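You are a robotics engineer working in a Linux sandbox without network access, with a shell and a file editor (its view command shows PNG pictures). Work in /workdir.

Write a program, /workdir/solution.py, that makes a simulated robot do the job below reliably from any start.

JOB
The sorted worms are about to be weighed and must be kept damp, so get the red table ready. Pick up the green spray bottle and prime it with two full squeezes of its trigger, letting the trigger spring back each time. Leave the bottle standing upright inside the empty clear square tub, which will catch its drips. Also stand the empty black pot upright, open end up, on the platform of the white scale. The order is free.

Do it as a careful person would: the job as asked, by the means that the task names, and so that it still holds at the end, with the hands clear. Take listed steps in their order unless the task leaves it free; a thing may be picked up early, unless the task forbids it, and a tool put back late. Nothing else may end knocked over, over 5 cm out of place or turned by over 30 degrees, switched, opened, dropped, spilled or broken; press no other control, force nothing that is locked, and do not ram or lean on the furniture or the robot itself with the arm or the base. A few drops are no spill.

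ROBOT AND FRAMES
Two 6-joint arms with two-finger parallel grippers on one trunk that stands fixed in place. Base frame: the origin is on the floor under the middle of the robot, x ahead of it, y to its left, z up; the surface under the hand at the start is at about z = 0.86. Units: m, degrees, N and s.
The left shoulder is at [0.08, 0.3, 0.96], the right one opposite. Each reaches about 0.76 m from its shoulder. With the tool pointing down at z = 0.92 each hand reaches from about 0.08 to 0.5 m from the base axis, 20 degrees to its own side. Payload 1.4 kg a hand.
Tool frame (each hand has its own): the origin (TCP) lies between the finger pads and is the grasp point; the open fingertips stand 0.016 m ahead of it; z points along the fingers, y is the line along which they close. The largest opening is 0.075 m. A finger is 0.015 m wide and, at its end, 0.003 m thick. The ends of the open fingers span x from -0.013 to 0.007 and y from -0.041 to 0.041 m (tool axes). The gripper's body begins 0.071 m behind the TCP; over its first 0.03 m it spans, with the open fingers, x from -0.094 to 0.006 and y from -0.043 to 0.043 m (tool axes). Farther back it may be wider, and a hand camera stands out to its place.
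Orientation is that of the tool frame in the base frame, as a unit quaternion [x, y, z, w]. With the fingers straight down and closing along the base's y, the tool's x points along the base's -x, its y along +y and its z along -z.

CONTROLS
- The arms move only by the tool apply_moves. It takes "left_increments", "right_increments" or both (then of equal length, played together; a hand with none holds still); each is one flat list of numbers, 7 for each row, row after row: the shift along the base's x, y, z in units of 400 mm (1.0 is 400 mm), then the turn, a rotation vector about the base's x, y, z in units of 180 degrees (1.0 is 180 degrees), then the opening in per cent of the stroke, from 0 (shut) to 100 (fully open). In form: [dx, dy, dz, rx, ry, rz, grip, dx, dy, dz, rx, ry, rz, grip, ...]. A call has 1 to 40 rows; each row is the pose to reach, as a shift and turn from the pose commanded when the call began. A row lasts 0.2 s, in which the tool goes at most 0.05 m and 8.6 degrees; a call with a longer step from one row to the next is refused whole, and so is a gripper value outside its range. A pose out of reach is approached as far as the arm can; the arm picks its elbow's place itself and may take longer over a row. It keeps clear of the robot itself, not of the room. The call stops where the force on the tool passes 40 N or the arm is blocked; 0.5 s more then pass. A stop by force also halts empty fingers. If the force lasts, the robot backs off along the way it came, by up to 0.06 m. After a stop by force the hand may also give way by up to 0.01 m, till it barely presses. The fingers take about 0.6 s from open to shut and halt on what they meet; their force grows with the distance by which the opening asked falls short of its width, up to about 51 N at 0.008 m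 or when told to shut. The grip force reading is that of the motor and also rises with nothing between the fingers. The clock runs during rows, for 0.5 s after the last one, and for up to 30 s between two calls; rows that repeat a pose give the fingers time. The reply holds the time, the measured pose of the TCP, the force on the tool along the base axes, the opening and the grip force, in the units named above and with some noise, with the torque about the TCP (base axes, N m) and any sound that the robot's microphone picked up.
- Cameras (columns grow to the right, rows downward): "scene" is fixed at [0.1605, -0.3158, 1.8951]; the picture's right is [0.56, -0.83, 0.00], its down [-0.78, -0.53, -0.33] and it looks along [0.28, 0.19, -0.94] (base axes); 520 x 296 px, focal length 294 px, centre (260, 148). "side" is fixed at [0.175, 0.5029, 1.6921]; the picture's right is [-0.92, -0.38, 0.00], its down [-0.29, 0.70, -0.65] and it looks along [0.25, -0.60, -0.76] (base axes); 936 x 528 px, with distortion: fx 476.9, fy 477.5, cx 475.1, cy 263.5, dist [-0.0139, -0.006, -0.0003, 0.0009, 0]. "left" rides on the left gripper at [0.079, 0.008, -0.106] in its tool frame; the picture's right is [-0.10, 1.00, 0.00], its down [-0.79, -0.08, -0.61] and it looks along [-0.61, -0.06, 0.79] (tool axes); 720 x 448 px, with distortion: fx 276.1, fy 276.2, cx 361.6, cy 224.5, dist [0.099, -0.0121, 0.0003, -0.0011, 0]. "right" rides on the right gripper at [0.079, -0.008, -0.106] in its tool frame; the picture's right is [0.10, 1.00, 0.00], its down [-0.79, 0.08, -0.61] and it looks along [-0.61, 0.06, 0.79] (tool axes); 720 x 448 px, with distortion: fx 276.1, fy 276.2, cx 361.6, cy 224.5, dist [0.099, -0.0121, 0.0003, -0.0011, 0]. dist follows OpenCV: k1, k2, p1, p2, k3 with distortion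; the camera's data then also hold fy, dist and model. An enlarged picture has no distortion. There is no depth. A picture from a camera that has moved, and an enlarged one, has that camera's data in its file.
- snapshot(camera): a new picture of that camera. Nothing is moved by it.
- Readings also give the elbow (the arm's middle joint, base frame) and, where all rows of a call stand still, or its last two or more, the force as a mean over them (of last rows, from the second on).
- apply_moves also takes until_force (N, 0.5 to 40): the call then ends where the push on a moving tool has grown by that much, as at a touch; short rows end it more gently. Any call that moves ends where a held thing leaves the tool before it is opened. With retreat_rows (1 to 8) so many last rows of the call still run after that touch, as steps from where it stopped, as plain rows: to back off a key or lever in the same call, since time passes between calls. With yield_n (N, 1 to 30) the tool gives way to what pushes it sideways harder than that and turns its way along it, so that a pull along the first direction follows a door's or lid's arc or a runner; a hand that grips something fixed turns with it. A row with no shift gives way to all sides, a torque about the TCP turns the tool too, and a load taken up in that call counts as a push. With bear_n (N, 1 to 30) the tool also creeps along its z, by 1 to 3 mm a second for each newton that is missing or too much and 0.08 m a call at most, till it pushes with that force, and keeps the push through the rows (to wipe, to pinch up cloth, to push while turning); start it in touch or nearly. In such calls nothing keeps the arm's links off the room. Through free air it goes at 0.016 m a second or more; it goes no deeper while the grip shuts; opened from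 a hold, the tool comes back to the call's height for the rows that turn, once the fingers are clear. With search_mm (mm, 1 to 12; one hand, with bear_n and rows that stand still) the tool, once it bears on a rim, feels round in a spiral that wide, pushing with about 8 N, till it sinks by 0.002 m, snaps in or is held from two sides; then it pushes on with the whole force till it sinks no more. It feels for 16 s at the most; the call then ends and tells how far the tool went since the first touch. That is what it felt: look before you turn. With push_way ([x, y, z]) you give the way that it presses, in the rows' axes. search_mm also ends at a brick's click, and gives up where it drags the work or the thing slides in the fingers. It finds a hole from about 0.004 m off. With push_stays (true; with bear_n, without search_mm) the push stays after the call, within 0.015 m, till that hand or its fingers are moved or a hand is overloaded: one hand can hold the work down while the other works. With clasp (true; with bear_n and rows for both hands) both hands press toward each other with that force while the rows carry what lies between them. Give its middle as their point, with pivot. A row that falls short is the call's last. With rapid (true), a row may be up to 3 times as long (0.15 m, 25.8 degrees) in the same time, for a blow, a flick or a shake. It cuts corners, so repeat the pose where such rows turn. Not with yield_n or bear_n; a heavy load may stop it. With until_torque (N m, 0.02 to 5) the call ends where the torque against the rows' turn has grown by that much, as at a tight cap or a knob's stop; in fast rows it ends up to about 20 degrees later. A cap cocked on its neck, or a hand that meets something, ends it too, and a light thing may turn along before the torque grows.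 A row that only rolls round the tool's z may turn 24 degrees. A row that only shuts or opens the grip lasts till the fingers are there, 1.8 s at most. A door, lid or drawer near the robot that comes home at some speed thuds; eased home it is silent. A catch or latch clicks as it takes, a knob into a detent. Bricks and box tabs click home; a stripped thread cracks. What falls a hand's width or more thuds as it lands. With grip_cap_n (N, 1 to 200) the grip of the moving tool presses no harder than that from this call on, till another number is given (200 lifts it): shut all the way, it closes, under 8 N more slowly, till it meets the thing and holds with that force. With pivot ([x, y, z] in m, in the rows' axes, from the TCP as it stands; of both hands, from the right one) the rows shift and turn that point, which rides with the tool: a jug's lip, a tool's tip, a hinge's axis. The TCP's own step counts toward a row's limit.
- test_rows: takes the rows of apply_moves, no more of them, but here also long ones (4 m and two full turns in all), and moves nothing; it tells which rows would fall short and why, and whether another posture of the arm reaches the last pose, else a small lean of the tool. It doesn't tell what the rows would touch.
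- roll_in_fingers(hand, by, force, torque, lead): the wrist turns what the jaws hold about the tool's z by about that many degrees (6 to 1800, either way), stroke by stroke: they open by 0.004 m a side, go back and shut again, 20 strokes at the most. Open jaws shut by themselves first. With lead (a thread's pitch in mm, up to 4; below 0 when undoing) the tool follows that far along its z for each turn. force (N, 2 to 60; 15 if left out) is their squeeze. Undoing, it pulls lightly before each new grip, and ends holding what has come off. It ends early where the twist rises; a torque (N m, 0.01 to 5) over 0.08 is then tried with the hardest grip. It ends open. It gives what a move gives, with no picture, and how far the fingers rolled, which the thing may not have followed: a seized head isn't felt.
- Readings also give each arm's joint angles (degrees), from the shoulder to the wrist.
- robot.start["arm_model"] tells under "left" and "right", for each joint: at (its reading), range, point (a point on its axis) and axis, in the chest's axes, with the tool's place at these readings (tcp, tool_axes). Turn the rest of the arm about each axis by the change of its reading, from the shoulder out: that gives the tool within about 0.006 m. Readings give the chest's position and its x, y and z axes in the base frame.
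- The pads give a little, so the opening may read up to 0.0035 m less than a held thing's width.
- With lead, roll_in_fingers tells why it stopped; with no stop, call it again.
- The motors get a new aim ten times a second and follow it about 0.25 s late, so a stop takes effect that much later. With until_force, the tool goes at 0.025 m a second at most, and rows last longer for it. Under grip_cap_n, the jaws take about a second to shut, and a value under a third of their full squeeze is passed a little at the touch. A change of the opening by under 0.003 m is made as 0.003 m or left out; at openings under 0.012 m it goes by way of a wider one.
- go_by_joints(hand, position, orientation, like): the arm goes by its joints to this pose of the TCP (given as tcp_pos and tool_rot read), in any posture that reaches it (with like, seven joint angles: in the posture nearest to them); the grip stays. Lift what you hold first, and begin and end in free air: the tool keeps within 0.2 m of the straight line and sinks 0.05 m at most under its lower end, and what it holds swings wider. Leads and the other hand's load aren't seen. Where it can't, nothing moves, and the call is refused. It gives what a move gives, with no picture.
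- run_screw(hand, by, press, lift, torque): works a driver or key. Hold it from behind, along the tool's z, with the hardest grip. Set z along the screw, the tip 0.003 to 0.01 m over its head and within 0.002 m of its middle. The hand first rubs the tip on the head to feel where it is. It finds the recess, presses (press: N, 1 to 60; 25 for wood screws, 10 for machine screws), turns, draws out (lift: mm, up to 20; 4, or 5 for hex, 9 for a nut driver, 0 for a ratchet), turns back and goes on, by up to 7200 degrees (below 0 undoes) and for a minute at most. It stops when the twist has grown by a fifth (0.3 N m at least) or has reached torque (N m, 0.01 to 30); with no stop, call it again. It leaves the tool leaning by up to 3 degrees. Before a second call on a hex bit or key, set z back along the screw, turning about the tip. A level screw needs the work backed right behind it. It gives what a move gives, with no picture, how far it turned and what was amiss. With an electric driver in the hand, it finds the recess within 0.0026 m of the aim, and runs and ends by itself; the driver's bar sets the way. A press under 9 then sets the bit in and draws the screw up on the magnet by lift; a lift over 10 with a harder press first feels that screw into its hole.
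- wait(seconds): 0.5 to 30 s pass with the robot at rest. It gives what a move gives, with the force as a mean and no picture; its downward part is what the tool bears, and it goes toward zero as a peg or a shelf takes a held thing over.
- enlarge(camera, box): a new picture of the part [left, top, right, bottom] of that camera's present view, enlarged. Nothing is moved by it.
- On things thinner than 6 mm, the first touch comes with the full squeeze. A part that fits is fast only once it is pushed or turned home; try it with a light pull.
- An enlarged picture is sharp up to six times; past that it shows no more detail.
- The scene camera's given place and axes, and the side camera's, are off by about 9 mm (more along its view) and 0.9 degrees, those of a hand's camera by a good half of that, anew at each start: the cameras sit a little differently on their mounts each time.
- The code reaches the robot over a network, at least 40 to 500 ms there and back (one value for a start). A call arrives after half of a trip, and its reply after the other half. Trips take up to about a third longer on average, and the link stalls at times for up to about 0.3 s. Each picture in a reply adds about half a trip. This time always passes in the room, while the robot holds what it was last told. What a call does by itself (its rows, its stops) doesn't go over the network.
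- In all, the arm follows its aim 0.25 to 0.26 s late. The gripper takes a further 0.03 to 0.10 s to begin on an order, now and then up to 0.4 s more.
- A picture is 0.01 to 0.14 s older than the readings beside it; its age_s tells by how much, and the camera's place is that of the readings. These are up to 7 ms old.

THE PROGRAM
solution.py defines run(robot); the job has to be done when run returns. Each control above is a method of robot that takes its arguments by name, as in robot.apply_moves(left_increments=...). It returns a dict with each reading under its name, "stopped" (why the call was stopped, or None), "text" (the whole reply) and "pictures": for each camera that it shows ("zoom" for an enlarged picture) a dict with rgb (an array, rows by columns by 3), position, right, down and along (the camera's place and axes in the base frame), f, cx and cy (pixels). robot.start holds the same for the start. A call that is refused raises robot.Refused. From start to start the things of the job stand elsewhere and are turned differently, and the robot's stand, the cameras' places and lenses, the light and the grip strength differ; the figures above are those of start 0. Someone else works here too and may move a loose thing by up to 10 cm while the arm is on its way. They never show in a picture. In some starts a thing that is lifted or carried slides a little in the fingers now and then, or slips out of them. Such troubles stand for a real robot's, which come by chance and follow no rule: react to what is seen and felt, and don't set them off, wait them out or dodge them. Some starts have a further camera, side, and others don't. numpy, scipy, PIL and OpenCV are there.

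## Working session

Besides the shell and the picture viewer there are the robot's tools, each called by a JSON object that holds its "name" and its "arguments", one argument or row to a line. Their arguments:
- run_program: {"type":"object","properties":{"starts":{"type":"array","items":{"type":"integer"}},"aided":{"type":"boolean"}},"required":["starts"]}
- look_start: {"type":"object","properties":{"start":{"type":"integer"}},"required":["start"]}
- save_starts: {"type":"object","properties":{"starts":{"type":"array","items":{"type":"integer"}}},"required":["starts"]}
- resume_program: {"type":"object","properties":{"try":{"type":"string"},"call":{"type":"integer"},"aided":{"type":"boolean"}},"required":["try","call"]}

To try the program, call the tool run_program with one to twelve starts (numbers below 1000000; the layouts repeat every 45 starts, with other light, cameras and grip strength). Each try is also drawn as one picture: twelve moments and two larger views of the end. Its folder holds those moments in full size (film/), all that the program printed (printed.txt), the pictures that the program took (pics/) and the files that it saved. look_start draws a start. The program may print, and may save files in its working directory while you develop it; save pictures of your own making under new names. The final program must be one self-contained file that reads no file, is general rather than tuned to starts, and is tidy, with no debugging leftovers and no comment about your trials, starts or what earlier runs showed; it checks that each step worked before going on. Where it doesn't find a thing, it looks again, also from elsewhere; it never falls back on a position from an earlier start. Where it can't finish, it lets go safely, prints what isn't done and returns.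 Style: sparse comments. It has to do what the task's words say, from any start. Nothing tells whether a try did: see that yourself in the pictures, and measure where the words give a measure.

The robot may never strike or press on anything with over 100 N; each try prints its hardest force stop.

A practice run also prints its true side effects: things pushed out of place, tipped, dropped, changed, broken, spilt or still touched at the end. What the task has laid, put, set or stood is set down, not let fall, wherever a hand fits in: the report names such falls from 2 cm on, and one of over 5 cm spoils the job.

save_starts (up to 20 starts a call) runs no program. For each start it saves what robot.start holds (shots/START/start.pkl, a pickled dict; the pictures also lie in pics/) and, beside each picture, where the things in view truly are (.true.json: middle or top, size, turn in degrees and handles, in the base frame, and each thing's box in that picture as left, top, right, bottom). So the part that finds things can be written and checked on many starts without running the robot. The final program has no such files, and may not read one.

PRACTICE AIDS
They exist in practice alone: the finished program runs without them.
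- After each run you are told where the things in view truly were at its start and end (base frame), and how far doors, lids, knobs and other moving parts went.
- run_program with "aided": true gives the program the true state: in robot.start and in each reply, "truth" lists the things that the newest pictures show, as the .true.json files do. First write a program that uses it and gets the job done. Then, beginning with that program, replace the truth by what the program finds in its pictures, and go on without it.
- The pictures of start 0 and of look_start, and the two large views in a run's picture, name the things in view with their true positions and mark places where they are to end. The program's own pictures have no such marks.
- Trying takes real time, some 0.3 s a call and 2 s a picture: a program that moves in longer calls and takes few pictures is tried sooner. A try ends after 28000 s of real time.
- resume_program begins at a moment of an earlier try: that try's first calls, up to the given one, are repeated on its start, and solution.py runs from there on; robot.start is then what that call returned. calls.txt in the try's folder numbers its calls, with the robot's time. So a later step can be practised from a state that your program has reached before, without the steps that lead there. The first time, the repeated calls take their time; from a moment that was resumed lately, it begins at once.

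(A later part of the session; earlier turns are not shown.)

{"name": "run_program", "arguments": {
  "starts": [176,180,185],
  "aided": true
}}

```text
start 176: the program ran to its end; ended at 377 s after 282 calls; force stops 0; side effects: none; picture: runs/066_start176/film.png
truly, at the start (base frame, m): water mister middle [0.692, -0.162, 0.972], turned 112.0 degrees; water mister trigger middle [0.704, -0.19, 1.04], turned to -0.0 degrees (shut 0.0, open 20.0); weigh tub top [0.514, -0.289, 0.864], turned -93.0 degrees; black pot middle [0.454, 0.336, 0.936], turned -180.0 degrees; scale platform top [0.477, 0.069, 0.889], turned -25.0 degrees; clear weighing tub middle [0.514, -0.289, 0.899], turned -93.0 degrees; scale power key middle [0.365, 0.02, 0.882], slid to -0.0 (shut 0.0, open 0.002); scale middle [0.467, 0.048, 0.875], turned -25.0 degrees; tare key middle [0.511, -0.049, 0.882], slid to -0.0 (shut 0.0, open 0.002)
truly, at the end (base frame, m): water mister middle [0.692, -0.162, 0.972], turned 112.0 degrees; water mister trigger middle [0.704, -0.19, 1.04], turned to -0.0 degrees (shut 0.0, open 20.0); weigh tub top [0.514, -0.289, 0.864], turned -93.0 degrees; black pot middle [0.488, 0.305, 0.936], turned 176.0 degrees; scale platform top [0.477, 0.069, 0.889], turned -25.0 degrees
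truly, parts that move: water mister trigger turns from 0 (shut) to 20 (open) degrees: -0 at the start, -0 to -0 on the way, -0 at the end; scale power key slides from 0 (shut) to 2 (open) mm: -0 at the start, -0 to -0 on the way, -0 at the end; tare key slides from 0 (shut) to 2 (open) mm: -0 at the start, -0 to -0 on the way, -0 at the end
376s observe {bottle:(0.694,-0.161,0.861 y-67 t0) pot:(0.493,0.300,0.862 y0 t0) scale:(0.473,0.043,0.865 y-25 t0) tub:(0.518,-0.296,0.862 y-2 t0)} {pot:2}
45,36,16 open 8.3>8.3 tilt 0>0 rel [-1. -1. -1.] seen dz -1>-1 turn 0
45,36,6 open 9.2>8.6 tilt 0>7 rel [ 2. -8. -7.] seen dz -3>-3 turn 7
32,31,18 open 10.6>10.6 tilt 0>0 rel [-0. -0. -1.] seen dz -1>-0 turn 1
32,31,8 open 11.9>8.6 tilt 1>12 rel [  7. -13. -11.] seen dz -1>-2 turn 13
22,26,20 open 12.5>11.6 tilt 1>5 rel [ 3. -5. -7.] seen dz -0>-3 turn 7
22,26,10 open 13.9>13.9 tilt 0>0 rel [-1. -1. -1.] seen dz 0>0 turn 0
16,22,20 open 15.2>13.2 tilt 0>9 rel [  2. -11.  -9.] seen dz 4>3 turn 8
16,22,10 open 14.2>14.2 tilt 0>1 rel [-0. -1. -2.] seen dz 0>2 turn 1

start 180: the program ran to its end; ended at 360 s after 271 calls; force stops 0; side effects: none; picture: runs/066_start180/film.png
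truly, at the start (base frame, m): water mister middle [0.727, -0.163, 0.972], turned -95.0 degrees; water mister trigger middle [0.73, -0.132, 1.04], turned to -0.0 degrees (shut 0.0, open 20.0); weigh tub top [0.421, -0.44, 0.864], turned -55.0 degrees; black pot middle [0.512, 0.267, 0.936], turned -154.0 degrees; scale platform top [0.487, 0.019, 0.889], turned -61.0 degrees; clear weighing tub middle [0.421, -0.44, 0.899], turned -55.0 degrees; tare key middle [0.446, -0.097, 0.882], slid to -0.0 (shut 0.0, open 0.002); scale power key middle [0.367, 0.044, 0.882], slid to -0.0 (shut 0.0, open 0.002); scale middle [0.466, 0.007, 0.875], turned -61.0 degrees
truly, at the end (base frame, m): water mister middle [0.727, -0.163, 0.972], turned -95.0 degrees; water mister trigger middle [0.73, -0.132, 1.04], turned to -0.0 degrees (shut 0.0, open 20.0); weigh tub top [0.421, -0.44, 0.864], turned -55.0 degrees; black pot middle [0.601, 0.264, 0.936], turned -164.0 degrees; scale platform top [0.487, 0.019, 0.889], turned -61.0 degrees; clear weighing tub middle [0.421, -0.44, 0.899], turned -55.0 degrees
truly, parts that move: water mister trigger turns from 0 (shut) to 20 (open) degrees: -0 at the start, -0 to -0 on the way, -0 at the end; tare key slides from 0 (shut) to 2 (open) mm: -0 at the start, -0 to -0 on the way, -0 at the end; scale power key slides from 0 (shut) to 2 (open) mm: -0 at the start, -0 to -0 on the way, -0 at the end; small lamp turns from -30 (shut) to 30 (open) degrees: 0 at the start, 0 to 0 on the way, 0 at the end
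359s observe {bottle:(0.725,-0.173,0.860 y85 t0) pot:(0.601,0.262,0.859 y-0 t0) scale:(0.465,0.005,0.860 y-61 t0) tub:(0.419,-0.442,0.859 y35 t0)} {pot:2}
45,36,16 open 8.4>8.4 tilt 0>0 rel [ 0. -0. -0.] seen dz -1>-1 turn 0
45,36,6 open 9.6>8.7 tilt 0>8 rel [-0. -8. -8.] seen dz -1>-1 turn 8
(32, 0.02, 0.031, 18) the pot has slid in the fingers
32,31,8 open 10.2>8.4 tilt 1>11 rel [ 3. 12. -9.] seen dz 0>0 turn 10
22,26,20 open 12.9>11.1 tilt 0>6 rel [ 5.  5. -6.] seen dz 1>2 turn 6
(22, 0.024, 0.026, 20) stopped in row 6 (left hand): the held thing left the tool; the commanded pose is now the measured one
22,26,10 open 12.3>10.5 tilt 0>10 rel [  7. -10. -11.] seen dz 9>8 turn 11
16,22,20 open 14.4>13.2 tilt 1>5 rel [ 1. -5. -5.] seen dz 3>3 turn 5
16,22,10 open 15.3>13.5 tilt 0>3 rel [ 6. -2. -4.] seen dz 2>2 turn 5

start 185: the program ran to its end; ended at 393 s after 275 calls; force stops 0; side effects: none; picture: runs/066_start185/film.png
truly, at the start (base frame, m): water mister middle [0.626, -0.136, 0.972], turned 75.0 degrees; water mister trigger middle [0.618, -0.166, 1.04], turned to -0.0 degrees (shut 0.0, open 20.0); weigh tub top [0.391, -0.211, 0.864], turned 142.0 degrees; black pot middle [0.413, 0.162, 0.936], turned 82.0 degrees; scale platform top [0.641, 0.07, 0.889], turned 150.0 degrees; clear weighing tub middle [0.391, -0.211, 0.899], turned 142.0 degrees; tare key middle [0.617, 0.191, 0.882], slid to -0.0 (shut 0.0, open 0.002); scale middle [0.653, 0.091, 0.875], turned 150.0 degrees; scale power key middle [0.757, 0.11, 0.882], slid to -0.0 (shut 0.0, open 0.002)
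truly, at the end (base frame, m): water mister middle [0.626, -0.136, 0.972], turned 75.0 degrees; water mister trigger middle [0.618, -0.166, 1.04], turned to -0.0 degrees (shut 0.0, open 20.0); weigh tub top [0.391, -0.211, 0.864], turned 142.0 degrees; black pot middle [0.453, 0.141, 0.936], turned 54.0 degrees; scale platform top [0.641, 0.07, 0.889], turned 150.0 degrees
truly, parts that move: water mister trigger turns from 0 (shut) to 20 (open) degrees: -0 at the start, -0 to -0 on the way, -0 at the end; tare key slides from 0 (shut) to 2 (open) mm: -0 at the start, -0 to -0 on the way, -0 at the end; scale power key slides from 0 (shut) to 2 (open) mm: -0 at the start, -0 to -0 on the way, -0 at the end; small lamp turns from -30 (shut) to 30 (open) degrees: 0 at the start, 0 to 0 on the way, 0 at the end; big lamp turns from -30 (shut) to 30 (open) degrees: -0 at the start, -0 to -0 on the way, -0 at the end
392s observe {bottle:(0.622,-0.127,0.860 y-105 t0) pot:(0.453,0.137,0.858 y1 t0) scale:(0.648,0.086,0.858 y150 t0) tub:(0.391,-0.209,0.857 y52 t0)} {pot:2}
45,36,16 open 8.8>8.3 tilt 3>4 rel [ 7.  2. -7.] seen dz -3>1 turn 4
45,36,6 open 7.4>6.8 tilt 0>6 rel [ 1. -7. -7.] seen dz -1>-1 turn 6
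32,31,18 open 9.2>9.2 tilt 1>1 rel [-0. -0. -1.] seen dz 1>2 turn 1
32,31,8 open 9.2>9.2 tilt 0>1 rel [-1.  0. -1.] seen dz 3>5 turn 2
22,26,20 open 11.5>9.4 tilt 0>10 rel [  9. -12. -11.] seen dz 7>-2 turn 20
22,26,10 open 13.3>8.8 tilt 0>18 rel [ 18. -21. -16.] seen dz -6>-2 turn 21
16,22,20 open 13.0>9.5 tilt 0>15 rel [ 17. -17. -15.] seen dz -0>-2 turn 20
16,22,10 open 14.0>13.9 tilt 0>1 rel [-1. -1. -2.] seen dz 3>3 turn 1
```

```bash
cd /workdir && ls && wc -l src/*
```

```text
b1.py
build.py
c1.py
c2.py
data.py
dev.py
e1.py
e2.py
e3.py
e35.py
e36.py
e37.py
e38.py
e4.py
f1.py
f2.py
f3.py
final_037.py
final_042.py
final_049.py
final_052.py
g1.py
g2.py
g3.py
h1.py
h2.py
h3.py
j1.py
k1.py
kin.py
l.sh
m.py
mont.py
mot.py
mp.py
mv.py
mvs.py
o1.py
o2.py
o3.py
o4.py
p0.txt
p1.py
p1.txt
p2.py
p3.py
p4.py
par.sh
peek.py
pics
probe1.py
probe2.py
probe3.tpl
pt1.py
pt2.py
pv.py
q1.py
r1.py
r2.py
runs
shots
solution.py
src
src_025
src_029
src_031
src_032
src_033
src_034
src_035
src_037
src_040
src_041
src_047
src_048
src_049
src_051
st.sh
start0
sub.py
summ.py
t.py
t0.py
t1.py
t2.py
u1.py
u2.py
util.py
v1.py
view
x1.py
x_blind.py
x_noside.py
x_pot.py
x_topple.py
x_tub.py
   86 src/a_geo.py
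  224 src/b_vis.py
   68 src/c_shapes.py
  372 src/d_arm.py
  210 src/e_plan.py
  134 src/f_eyes.py
  422 src/g_job.py
   50 src/z_debug.py
 1566 total
```

```bash
cd /workdir && cat src/g_job.py
```

```text
# ---------------------------------------------------------------- the job

# held: the thing's true place in the tool frame; seen: the place that the hand's camera gives it; origin: where it stood.
Load = namedtuple('Load', 'arm name grasp held seen origin')


class Job:
    def __init__(self, robot):
        self.robot = robot
        self.left, self.right = self.arms = Arm(robot, 'left'), Arm(robot, 'right')
        self.left.partner, self.right.partner = self.right, self.left
        self.lookouts = [Lookout(robot, camera) for camera in ('scene', 'side') if camera in robot.start['pictures']]
        self.where, self.sightings, self.lost, self.slipped = {}, {}, set(NAMES), set()
        self.squeezes, self.load = 0, None
        for name in NAMES:
            rough = [Sighting(*found, lookout) for lookout in self.lookouts
                     for found in lookout.candidates(name, *WORKSPACE, TABLE)[:1] if found[1] > THINGS[name].match]
            if rough:
                self.where[name] = agreed(rough)

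    def observe(self, *names, anchor=None, lookouts=None):
        """Finds things anew, in agreement with an anchor thing whose place a hand knows; gives those not seen."""
        found = {name: [] for name in names}
        for lookout in lookouts or self.lookouts:
            lookout.refresh()
            if anchor:
                lookout.align(anchor, self.where[anchor], self.load is None)
            for name in names:
                sighting = self.seek(lookout, name)
                if sighting:
                    found[name].append(sighting)
                    lookout.last[name] = sighting
        self.sightings.update({name: found[name] for name in names if found[name]})
        self.where.update({name: agreed(sightings) for name, sightings in self.sightings.items()})
        DBG('observe', self.where, {k: len(v) for k, v in found.items()})
        return {name for name in names if not found[name]}

    def seek(self, lookout, name):
        """A sighting of a thing; far from its last place only a clear one counts."""
        covers = self.covers(name)
        if name in self.lost:
            return lookout.find(name, covers)
        last = self.where[name]
        near = lookout.find(name, covers, last, self.level(name, last), self.load is not None)
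        far = None if near else lookout.find(name, covers)
        return far if far and far.match > THINGS[name].match + 0.2 else near

    def seek_fallen_pot(self):
        """Takes the pot to lie on its side if that fits the pictures clearly better."""
        upright, near = ([], None) if 'pot' in self.lost else (self.sightings['pot'], self.where['pot'])
        found = filter(None, (lookout.find('fallen pot', (), near) for lookout in self.lookouts))
        fallen = [sighting._replace(pose=sighting.pose @ LYING) for sighting in found]
        if max(map(second, fallen), default=0) > max(map(second, upright), default=0) + 0.1:
            self.sightings['pot'], self.where['pot'] = fallen, agreed(fallen)
            self.lost.discard('pot')
        DBG('fallen', [s.match for s in fallen], [s.match for s in upright])

    def covers(self, name):
        """What may hide a thing or be taken for it: other things, and the arm that holds one."""
        others = {'scale': ('bottle', 'pot', 'tub'), 'tub': ('bottle', 'pot')}.get(name, ())
        covers = [(apply(self.where[other], THINGS[other].shape.points), 0.008) for other in others if other not in self.lost]
        if self.load:
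            arm = self.load.arm
            bones = arm.skeleton(arm.joints(arm.pose)[0])
            hand = np.vstack([bones[2:], apply(arm.pose, HAND_BALLS[:, :3])])
            covers += [(bones[:2], 0.04), (bones[1:3], 0.04), (hand, 0.025)]
        return covers

    def survey(self):
        """Finds all things; what the fixed cameras miss is sought with the hands' cameras."""
        for lookout in self.lookouts:
            lookout.realign()
        self.lost = self.observe(*NAMES)
        if 'pot' in self.lost | self.slipped:
            self.seek_fallen_pot()
        for name, support in (('bottle', 'tub'), ('pot', 'scale')):
            if name not in self.lost and self.level(name, self.where[name]) > TABLE:
                self.lost.discard(support)
        for arm in self.arms:
            for swing in (-35, -5, 25):
                if self.lost:
                    arm.travel(arm.stance(swing, 0.17, 60), obstacles(self.where))
                    self.lost = self.observe(*self.lost, lookouts=[Lookout(self.robot, arm.hand)])
            self.park(arm)

    def level(self, name, T):
        """The height at which a thing would stand at T."""
        if name == 'pot' and 'scale' in self.where and apart(T, self.where['scale']) < 0.1:
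            return TABLE + PLATFORM[2]
        if name == 'bottle' and 'tub' in self.where and apart(T, self.where['tub']) < 0.08:
            return TABLE + TUB_FLOOR
        return TABLE

    def upright(self, name, T, pivot):
        """A standing thing's pose without the lean that a hand's camera gives it."""
        if on_side(T):
            return T
        T = about(pivot, from_rotvec(np.cross(T[:3, 2], UP))) @ T
        return standing(*T[:2, 3], bearing(T[:, 0]), self.level(name, T))

    def sight(self, arm, name, grasp, spread):
        T = track(arm.look(), name, self.where[name], spread, grasp.pose[:3, 3])
        if T is None:
            raise Setback(f'the {arm.hand} camera does not see the {name} where it was')
        self.sightings.pop(name, None)
        self.where[name] = T
        return T

    def first_look(self, arm, name, grasp):
        """Looks at a thing from a safe distance, from about where the hand will come; gives the pose seen."""
        T, blocks = self.where[name] @ grasp.pose, obstacles(self.where)
        middle, points = self.where[name][:3, 3], apply(self.where[name], THINGS[name].shape.points)
        off, options = wrap(heading_of(T) - bearing(middle - arm.base)), []
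        changes = itertools.product((0, 0.25, 0.5, 1), (-0.03, 0, 0.03, 0.06), (0, 0.04, 0.08), (0, 12, 24, 36))
        for ease, closer, higher, dip in changes:
            P = about(middle, spin('z', -ease * off)) @ stand_off(T, grasp, (grasp.far[0] - closer, grasp.far[1] + higher))
            P = P @ frame(R=spin('y', dip))
            if arm.room(P) > 4:
                tight = 5 * ramp(arm.gap(P, blocks), 0.055, 0.01) + 6 * ramp(arm.sees(P, points), 0.9, 0.1)
                if name == 'pot':  # seen edge-on, its rim is like any level line
                    tight += 3 * ramp((P @ arm.mount)[2, 3] - points[:, 2].max(), 0.07, 0.02)
                options.append((ease + 15 * abs(closer) + 8 * higher + dip / 40 + tight, P))
        if not options:
            raise Setback(f'no place from which to look at the {name}')
        arm.travel(by_cost(options)[0][1], blocks)
        seen = self.sight(arm, name, grasp, FAR)
        self.where[name] = self.upright(name, seen, (seen @ grasp.pose)[:3, 3])
        self.observe(anchor=name)
        return seen

    def approach(self, arm, name, grasp, seen):
        """Brings the open hand close before a thing that its camera has seen."""
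        arm.grip = 100 * grasp.opening / STROKE
        arm.travel(stand_off(seen @ grasp.pose, grasp), obstacles(self.where))
        self.where[name] = seen
        for _ in range(3):
            near = stand_off(self.sight(arm, name, grasp, NEAR) @ grasp.pose, grasp)
            strayed = norm(offset(arm.pose, near)[:3])
            arm.settle(near, 0.003)
            if strayed < 0.02:
                break

    def close_in(self, arm, name, grasp):
        """Brings the open fingers round a thing, guided by the hand's camera."""
        arm.at_work, blocks = grasp, obstacles(self.where, name)
        for _ in range(4):
            T = self.where[name] @ grasp.pose
            unturned = frame(T[:3, 3], arm.goal[:3, :3])  # the hand does not follow a turning thing into its neighbour
            arm.settle(unturned if arm.gap(T, blocks) < min(0.012, arm.gap(unturned, blocks)) else T)
            error = offset(arm.pose, self.sight(arm, name, grasp, CLOSE) @ grasp.pose)
            DBG('grasp error', error[:3] * 1000, np.degrees(error[3:]))
            if norm(error[:3]) < 0.0035:
                return
        if norm(error[:3]) > 0.007:
            raise Setback(f'the {arm.hand} hand does not get to its place on the {name}')

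    def take(self, name, choose):
        """Grasps a thing in the way that choose gives as (cost, arm, grasp), asking again after a first look."""
        arm = None
        for _ in range(4):
            looker, (_, arm, grasp) = arm, choose()
            if arm is None:
                if looker:
                    raise Setback(f'no grasp of the {name} is in reach')
                arm, grasp = nearest_grasp(self.arms, self.where[name], GRASPS[name])
            if arm is looker:
                break
            if looker:
                self.park(looker)
            with arm.attempt(self.where[name] @ grasp.pose):
                seen = self.first_look(arm, name, grasp)
        DBG('take', name, arm.hand, grasp)
        with arm.attempt(self.where[name] @ grasp.pose):
            self.approach(arm, name, grasp, seen)
            self.close_in(arm, name, grasp)
            seen = self.where[name]
            origin = self.upright(name, seen, arm.pose[:3, 3])
            self.load = Load(arm, name, grasp, inv(arm.pose) @ origin, inv(arm.pose) @ seen, origin)
            arm.set_grip(0, GRIP[name])
            DBG('shut', arm.opening)
            self.check_load()
        arm.load = placed(self.load.held, THINGS[name].balls)

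    def check_load(self):
        """Sees that the hold is still good for carrying; if not, the thing is set down and taken anew."""
        self.track_load()
        DBG('slid', (inv(self.load.seen)[:3, 3] - self.load.grasp.pose[:3, 3]) * 1000)
        if inv(self.load.seen)[2, 3] > self.load.grasp.pose[2, 3] + LEEWAY[self.load.name]:
            raise Setback(f'the {self.load.name} has slid in the fingers')

    def track_load(self):
        """Looks at what the hand holds and takes note of how it sits."""
        arm, name, grasp, held, seen, _ = self.load
        if arm.opening < grasp.width[0]:
            arm.unload()
            raise Setback(f'the {name} is not in the hand')
        T = track(arm.look(), name, arm.pose @ seen, HELD, inv(seen)[:3, 3])
        if arm.opening > grasp.width[1] or T is None:
            raise Setback(f'the {name} is not held well')
        now = inv(arm.pose) @ T
        DBG('load', arm.opening, (inv(seen)[:3, 3] - inv(now)[:3, 3]) * 1000, np.degrees(offset(arm.pose @ seen, T)[3:]))
        self.load = self.load._replace(held=now @ inv(seen) @ held, seen=now)
        self.where[name] = arm.pose @ self.load.held

    def slide(self, T):
        """Draws the load over the table with most of its weight taken, and tells whether there was a way for that."""
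        arm, name = self.load[:2]
        goal, blocks = T @ inv(self.load.held), obstacles(self.where, name)
        if not arm.route(arm.goal, goal, blocks, arm.load, level=True):
            return False
        arm.travel(goal, blocks, weight=0.65 * THINGS[name].weight, level=True)
        self.check_load()
        return True

    def carry(self, T):
        arm, name = self.load[:2]
        arm.travel(T @ inv(self.load.held), obstacles(self.where, name), weight=THINGS[name].weight)
        self.where[name] = arm.pose @ self.load.held

    def hold_at(self, T, within):
        """Trims the load's place to a pose close by, and gives the distance left."""
        arm, name = self.load[:2]
        left = arm.settle(T @ inv(self.load.held), within)
        self.where[name] = arm.pose @ self.load.held
        return left

    def best_target(self, targets, sliding=False):
        arm, name, grasp, held = self.load[:4]
        yaw = bearing(self.where[name][:, 0])
        options = by_cost((cost + 0.003 * abs(wrap(bearing(T[:, 0]) - yaw)), T) for cost, T in targets)
        target = best_place(arm, name, grasp, held, self.where, options, sliding)[1]
        if target is None:
            arm.misses.append(arm.pose)
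            raise Setback(f'no place in reach for the {name}')
        return target

    def put_on(self, support, targets, above):
        """Carries the load over the best of targets(), sees that the support is still there, and sets it down."""
        name = self.load.name
        self.observe(support, anchor=name)
        for _ in range(4):
            target = self.best_target(targets())
            self.carry(shifted(target, above * UP))
            self.track_load()
            if name == 'bottle' and any(lookout.confirms(support, self.covers(support)) for lookout in self.lookouts):
                break
            self.observe(support, anchor=name)
            hovering, target = target, self.best_target(targets())
            if apart(hovering, target) < 0.035:
                break
        self.hold_at(shifted(target, above * UP), 0.006)
        for _ in range(3):
            self.bring_low(target)
            self.track_load()
            DBG('low', apart(self.where[name], target))
            if apart(self.where[name], target) < 0.012:
                break
        self.put_down(target)

    def bring_low(self, T):
        if self.hold_at(shifted(T, 0.02 * UP), 0.004) > 0.025:
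            raise Setback(f'the {self.load.name} does not come down')

    def put_down(self, T):
        arm, name = self.load[:2]
        if self.where[name][2, 3] > T[2, 3] + 0.024:
            self.bring_low(T)
        arm.lower(T @ inv(self.load.held))
        self.where[name], self.load = T, None
        self.slipped.discard(name)
        self.withdraw(arm)

    def park(self, arm, others=NO_BALLS):
        if arm.goal is not arm.home:
            if not arm.calibrated or arm.route(arm.goal, arm.home, obstacles(self.where), others=others) is None:
                arm.rise(obstacles(self.where))
            arm.travel(arm.home, obstacles(self.where), others)
            DBG('parked', arm.hand, offset(arm.aim, arm.pose)[:3] * 1000)
            if norm(offset(arm.aim, arm.pose)[:3]) > 0.02:
                arm.resume()
        if not arm.calibrated:
            arm.calibrate()

    def withdraw(self, arm, others=NO_BALLS):
        """Opens the hand, backs it away from its work and parks it."""
        if arm.at_work:
            grasp, arm.at_work = arm.at_work, None
            arm.set_grip(grasp.opening)
            arm.unload()
            DBG('let go', offset(arm.goal, arm.pose)[:3] * 1000)
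            arm.play([stand_off(arm.goal, grasp)])
        arm.grip = 100
        self.park(arm, others)

    def free_hands(self):
        """Parks both hands; what is held is set down first, where it is or on a free spot."""
        if self.load and not len(self.load.arm.load):
            self.slipped.add(self.load.name)
            self.load = None
        holder = self.load and self.load.arm
        for arm in self.arms:
            if arm is not holder:
                self.withdraw(arm, holder.balls(holder.pose) if holder else NO_BALLS)
        if holder:
            name = self.load.name
            T = self.where[name] = holder.pose @ self.load.held
            target = self.load.origin if on_side(T) else standing(*T[:2, 3], bearing(T[:, 0]), self.level(name, T))
            if T[2, 3] > target[2, 3] + 0.015:
                target = self.load.origin
                with suppress(Setback):
                    target = self.best_target([(cost, standing(x, y, yaw)) for cost, x, y in free_spots(self.where, name)
                                               for yaw in range(0, 360, 15)])
                self.carry(shifted(target, 0.03 * UP))
            self.put_down(target)

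    def turn_bottle(self):
        """Slides and turns the bottle toward where the right hand can take its head from behind."""
        self.observe('scale', 'tub', anchor='bottle')
        target = self.best_target(turning_targets(self.right, self.where), sliding=True)
        self.load.arm.misses.append(self.load.arm.pose)  # so that a turn that gains nothing is not repeated
        if not self.slide(target):
            self.carry(shifted(target, 0.03 * UP))
            self.check_load()
        self.put_down(target)

    def squeeze(self, pinch):
        """Pulls the trigger home and lets it spring back; a pull that clicked counts even if the fingers then slip off."""
        try:
            self.left.set_grip(0)
        finally:
            full = self.left.clicked or pinch.width[0] < self.left.opening < pinch.width[1]
            self.squeezes += full
            DBG('squeezed', self.left.opening, self.left.clicked)
        self.left.set_grip(STROKE)
        if not full:
            raise Setback('the trigger did not go all the way')

    def prime(self):
        """Holds the bottle up with the right hand and works its trigger with the left."""
        left, right = self.arms
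        self.observe('scale', 'tub', anchor='bottle')
        _, T, pinch = priming_place(left, right, self.load.held, self.where)
        if T is None:
            raise Setback('no place where both hands reach the bottle')
        self.slide(standing(*T[:2, 3], bearing(T[:, 0])))
        self.carry(T)
        self.check_load()
        self.hold_at(T, 0.006)
        others = right.balls(right.pose)
        left.travel(stand_off(self.where['bottle'] @ pinch.pose, pinch, pinch.far), obstacles(self.where), others)
        left.settle(stand_off(self.sight(left, 'bottle', pinch, FAR) @ pinch.pose, pinch, (0.045, 0)), 0.003)
        self.sight(left, 'bottle', pinch, NEAR)
        while self.squeezes < 2:
            self.close_in(left, 'bottle', pinch)
            self.squeeze(pinch)
        self.withdraw(left, others)
        self.check_load()

    def bottle_grasp(self):
        """The right hand's hold for priming if that is easy, else a grasp with which to turn the bottle."""
        holds = ways_to_take([self.right], self.where, 'bottle', HOLDS)
        if holds and holds[0][0] < (2.5 if self.right.goal is self.right.home else 3.5):
            return holds[0]
        return best_transfer(self.arms, self.where, 'bottle', turning_targets(self.right, self.where), True)

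    def tend_bottle(self):
        self.take('bottle', self.bottle_grasp)
        if self.load.arm is self.left or not any(self.load.grasp is hold for hold in HOLDS):
            self.turn_bottle()
            return
        if self.squeezes < 2:
            self.prime()
        self.put_on('tub', lambda: tub_targets(self.where), TUB_HEIGHT + 0.025)

    def right_pot(self):
        """Lifts the pot from its side and turns it upright in the air."""
        arm, held = self.load.arm, self.load.held
        self.carry(shifted(self.where['pot'], 0.11 * UP))
        upright = (frame(arm.goal[:3, 3], spin('z', yaw) @ held[:3, :3].T) for yaw in range(0, 360, 15))
        self.carry(max(upright, key=arm.room) @ held)

    def tend_pot(self):
        self.take('pot', lambda: best_transfer(self.arms, self.where, 'pot', platform_targets(self.where), False))
        if on_side(self.where['pot']):
            self.right_pot()
        else:
            self.carry(shifted(self.where['pot'], 0.035 * UP))
        self.check_load()
        self.put_on('scale', lambda: platform_targets(self.where), 0.038)

    def left_to_do(self):
        """(words, action) of each step that is not done; the action is None where its things were not found."""
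        bottle, pot = (not self.lost & pair for pair in ({'bottle', 'tub'}, {'pot', 'scale'}))
        in_tub = bottle and self.level('bottle', self.where['bottle']) > TABLE
        off_centre = pot and abs(apply(inv(self.where['scale']), self.where['pot'][:3, 3]) - PLATFORM)
        on_scale = pot and not on_side(self.where['pot']) and off_centre[0] < 0.052 and off_centre[1] < 0.022
        steps = [(self.squeezes >= 2, 'prime the bottle', self.tend_bottle if bottle else None),
                 (in_tub and 'bottle' not in self.slipped, 'stand the bottle in the tub', self.tend_bottle if bottle else None),
                 (on_scale and 'pot' not in self.slipped, 'stand the pot on the scale', self.tend_pot if pot else None)]
        return [(words, action) for done, words, action in steps if not done]


def run(robot):
    job, tries = Job(robot), Counter()
    for _ in range(30):
        try:
            job.free_hands()
            job.survey()
            action = next((action for _, action in job.left_to_do() if action and tries[action] < 12), None)
            if action is None:
                break
            tries[action] += 1
            action()
        except (Setback, robot.Refused) as setback:
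            print('Setback:', setback)
    with suppress(Setback):
        job.free_hands()
    if job.lost:
        print('Not found:', ', '.join(sorted(job.lost)))
    undone = [words for words, _ in job.left_to_do()]
    print('Not done: ' + ', '.join(undone) if undone else 'The job is done.')
```

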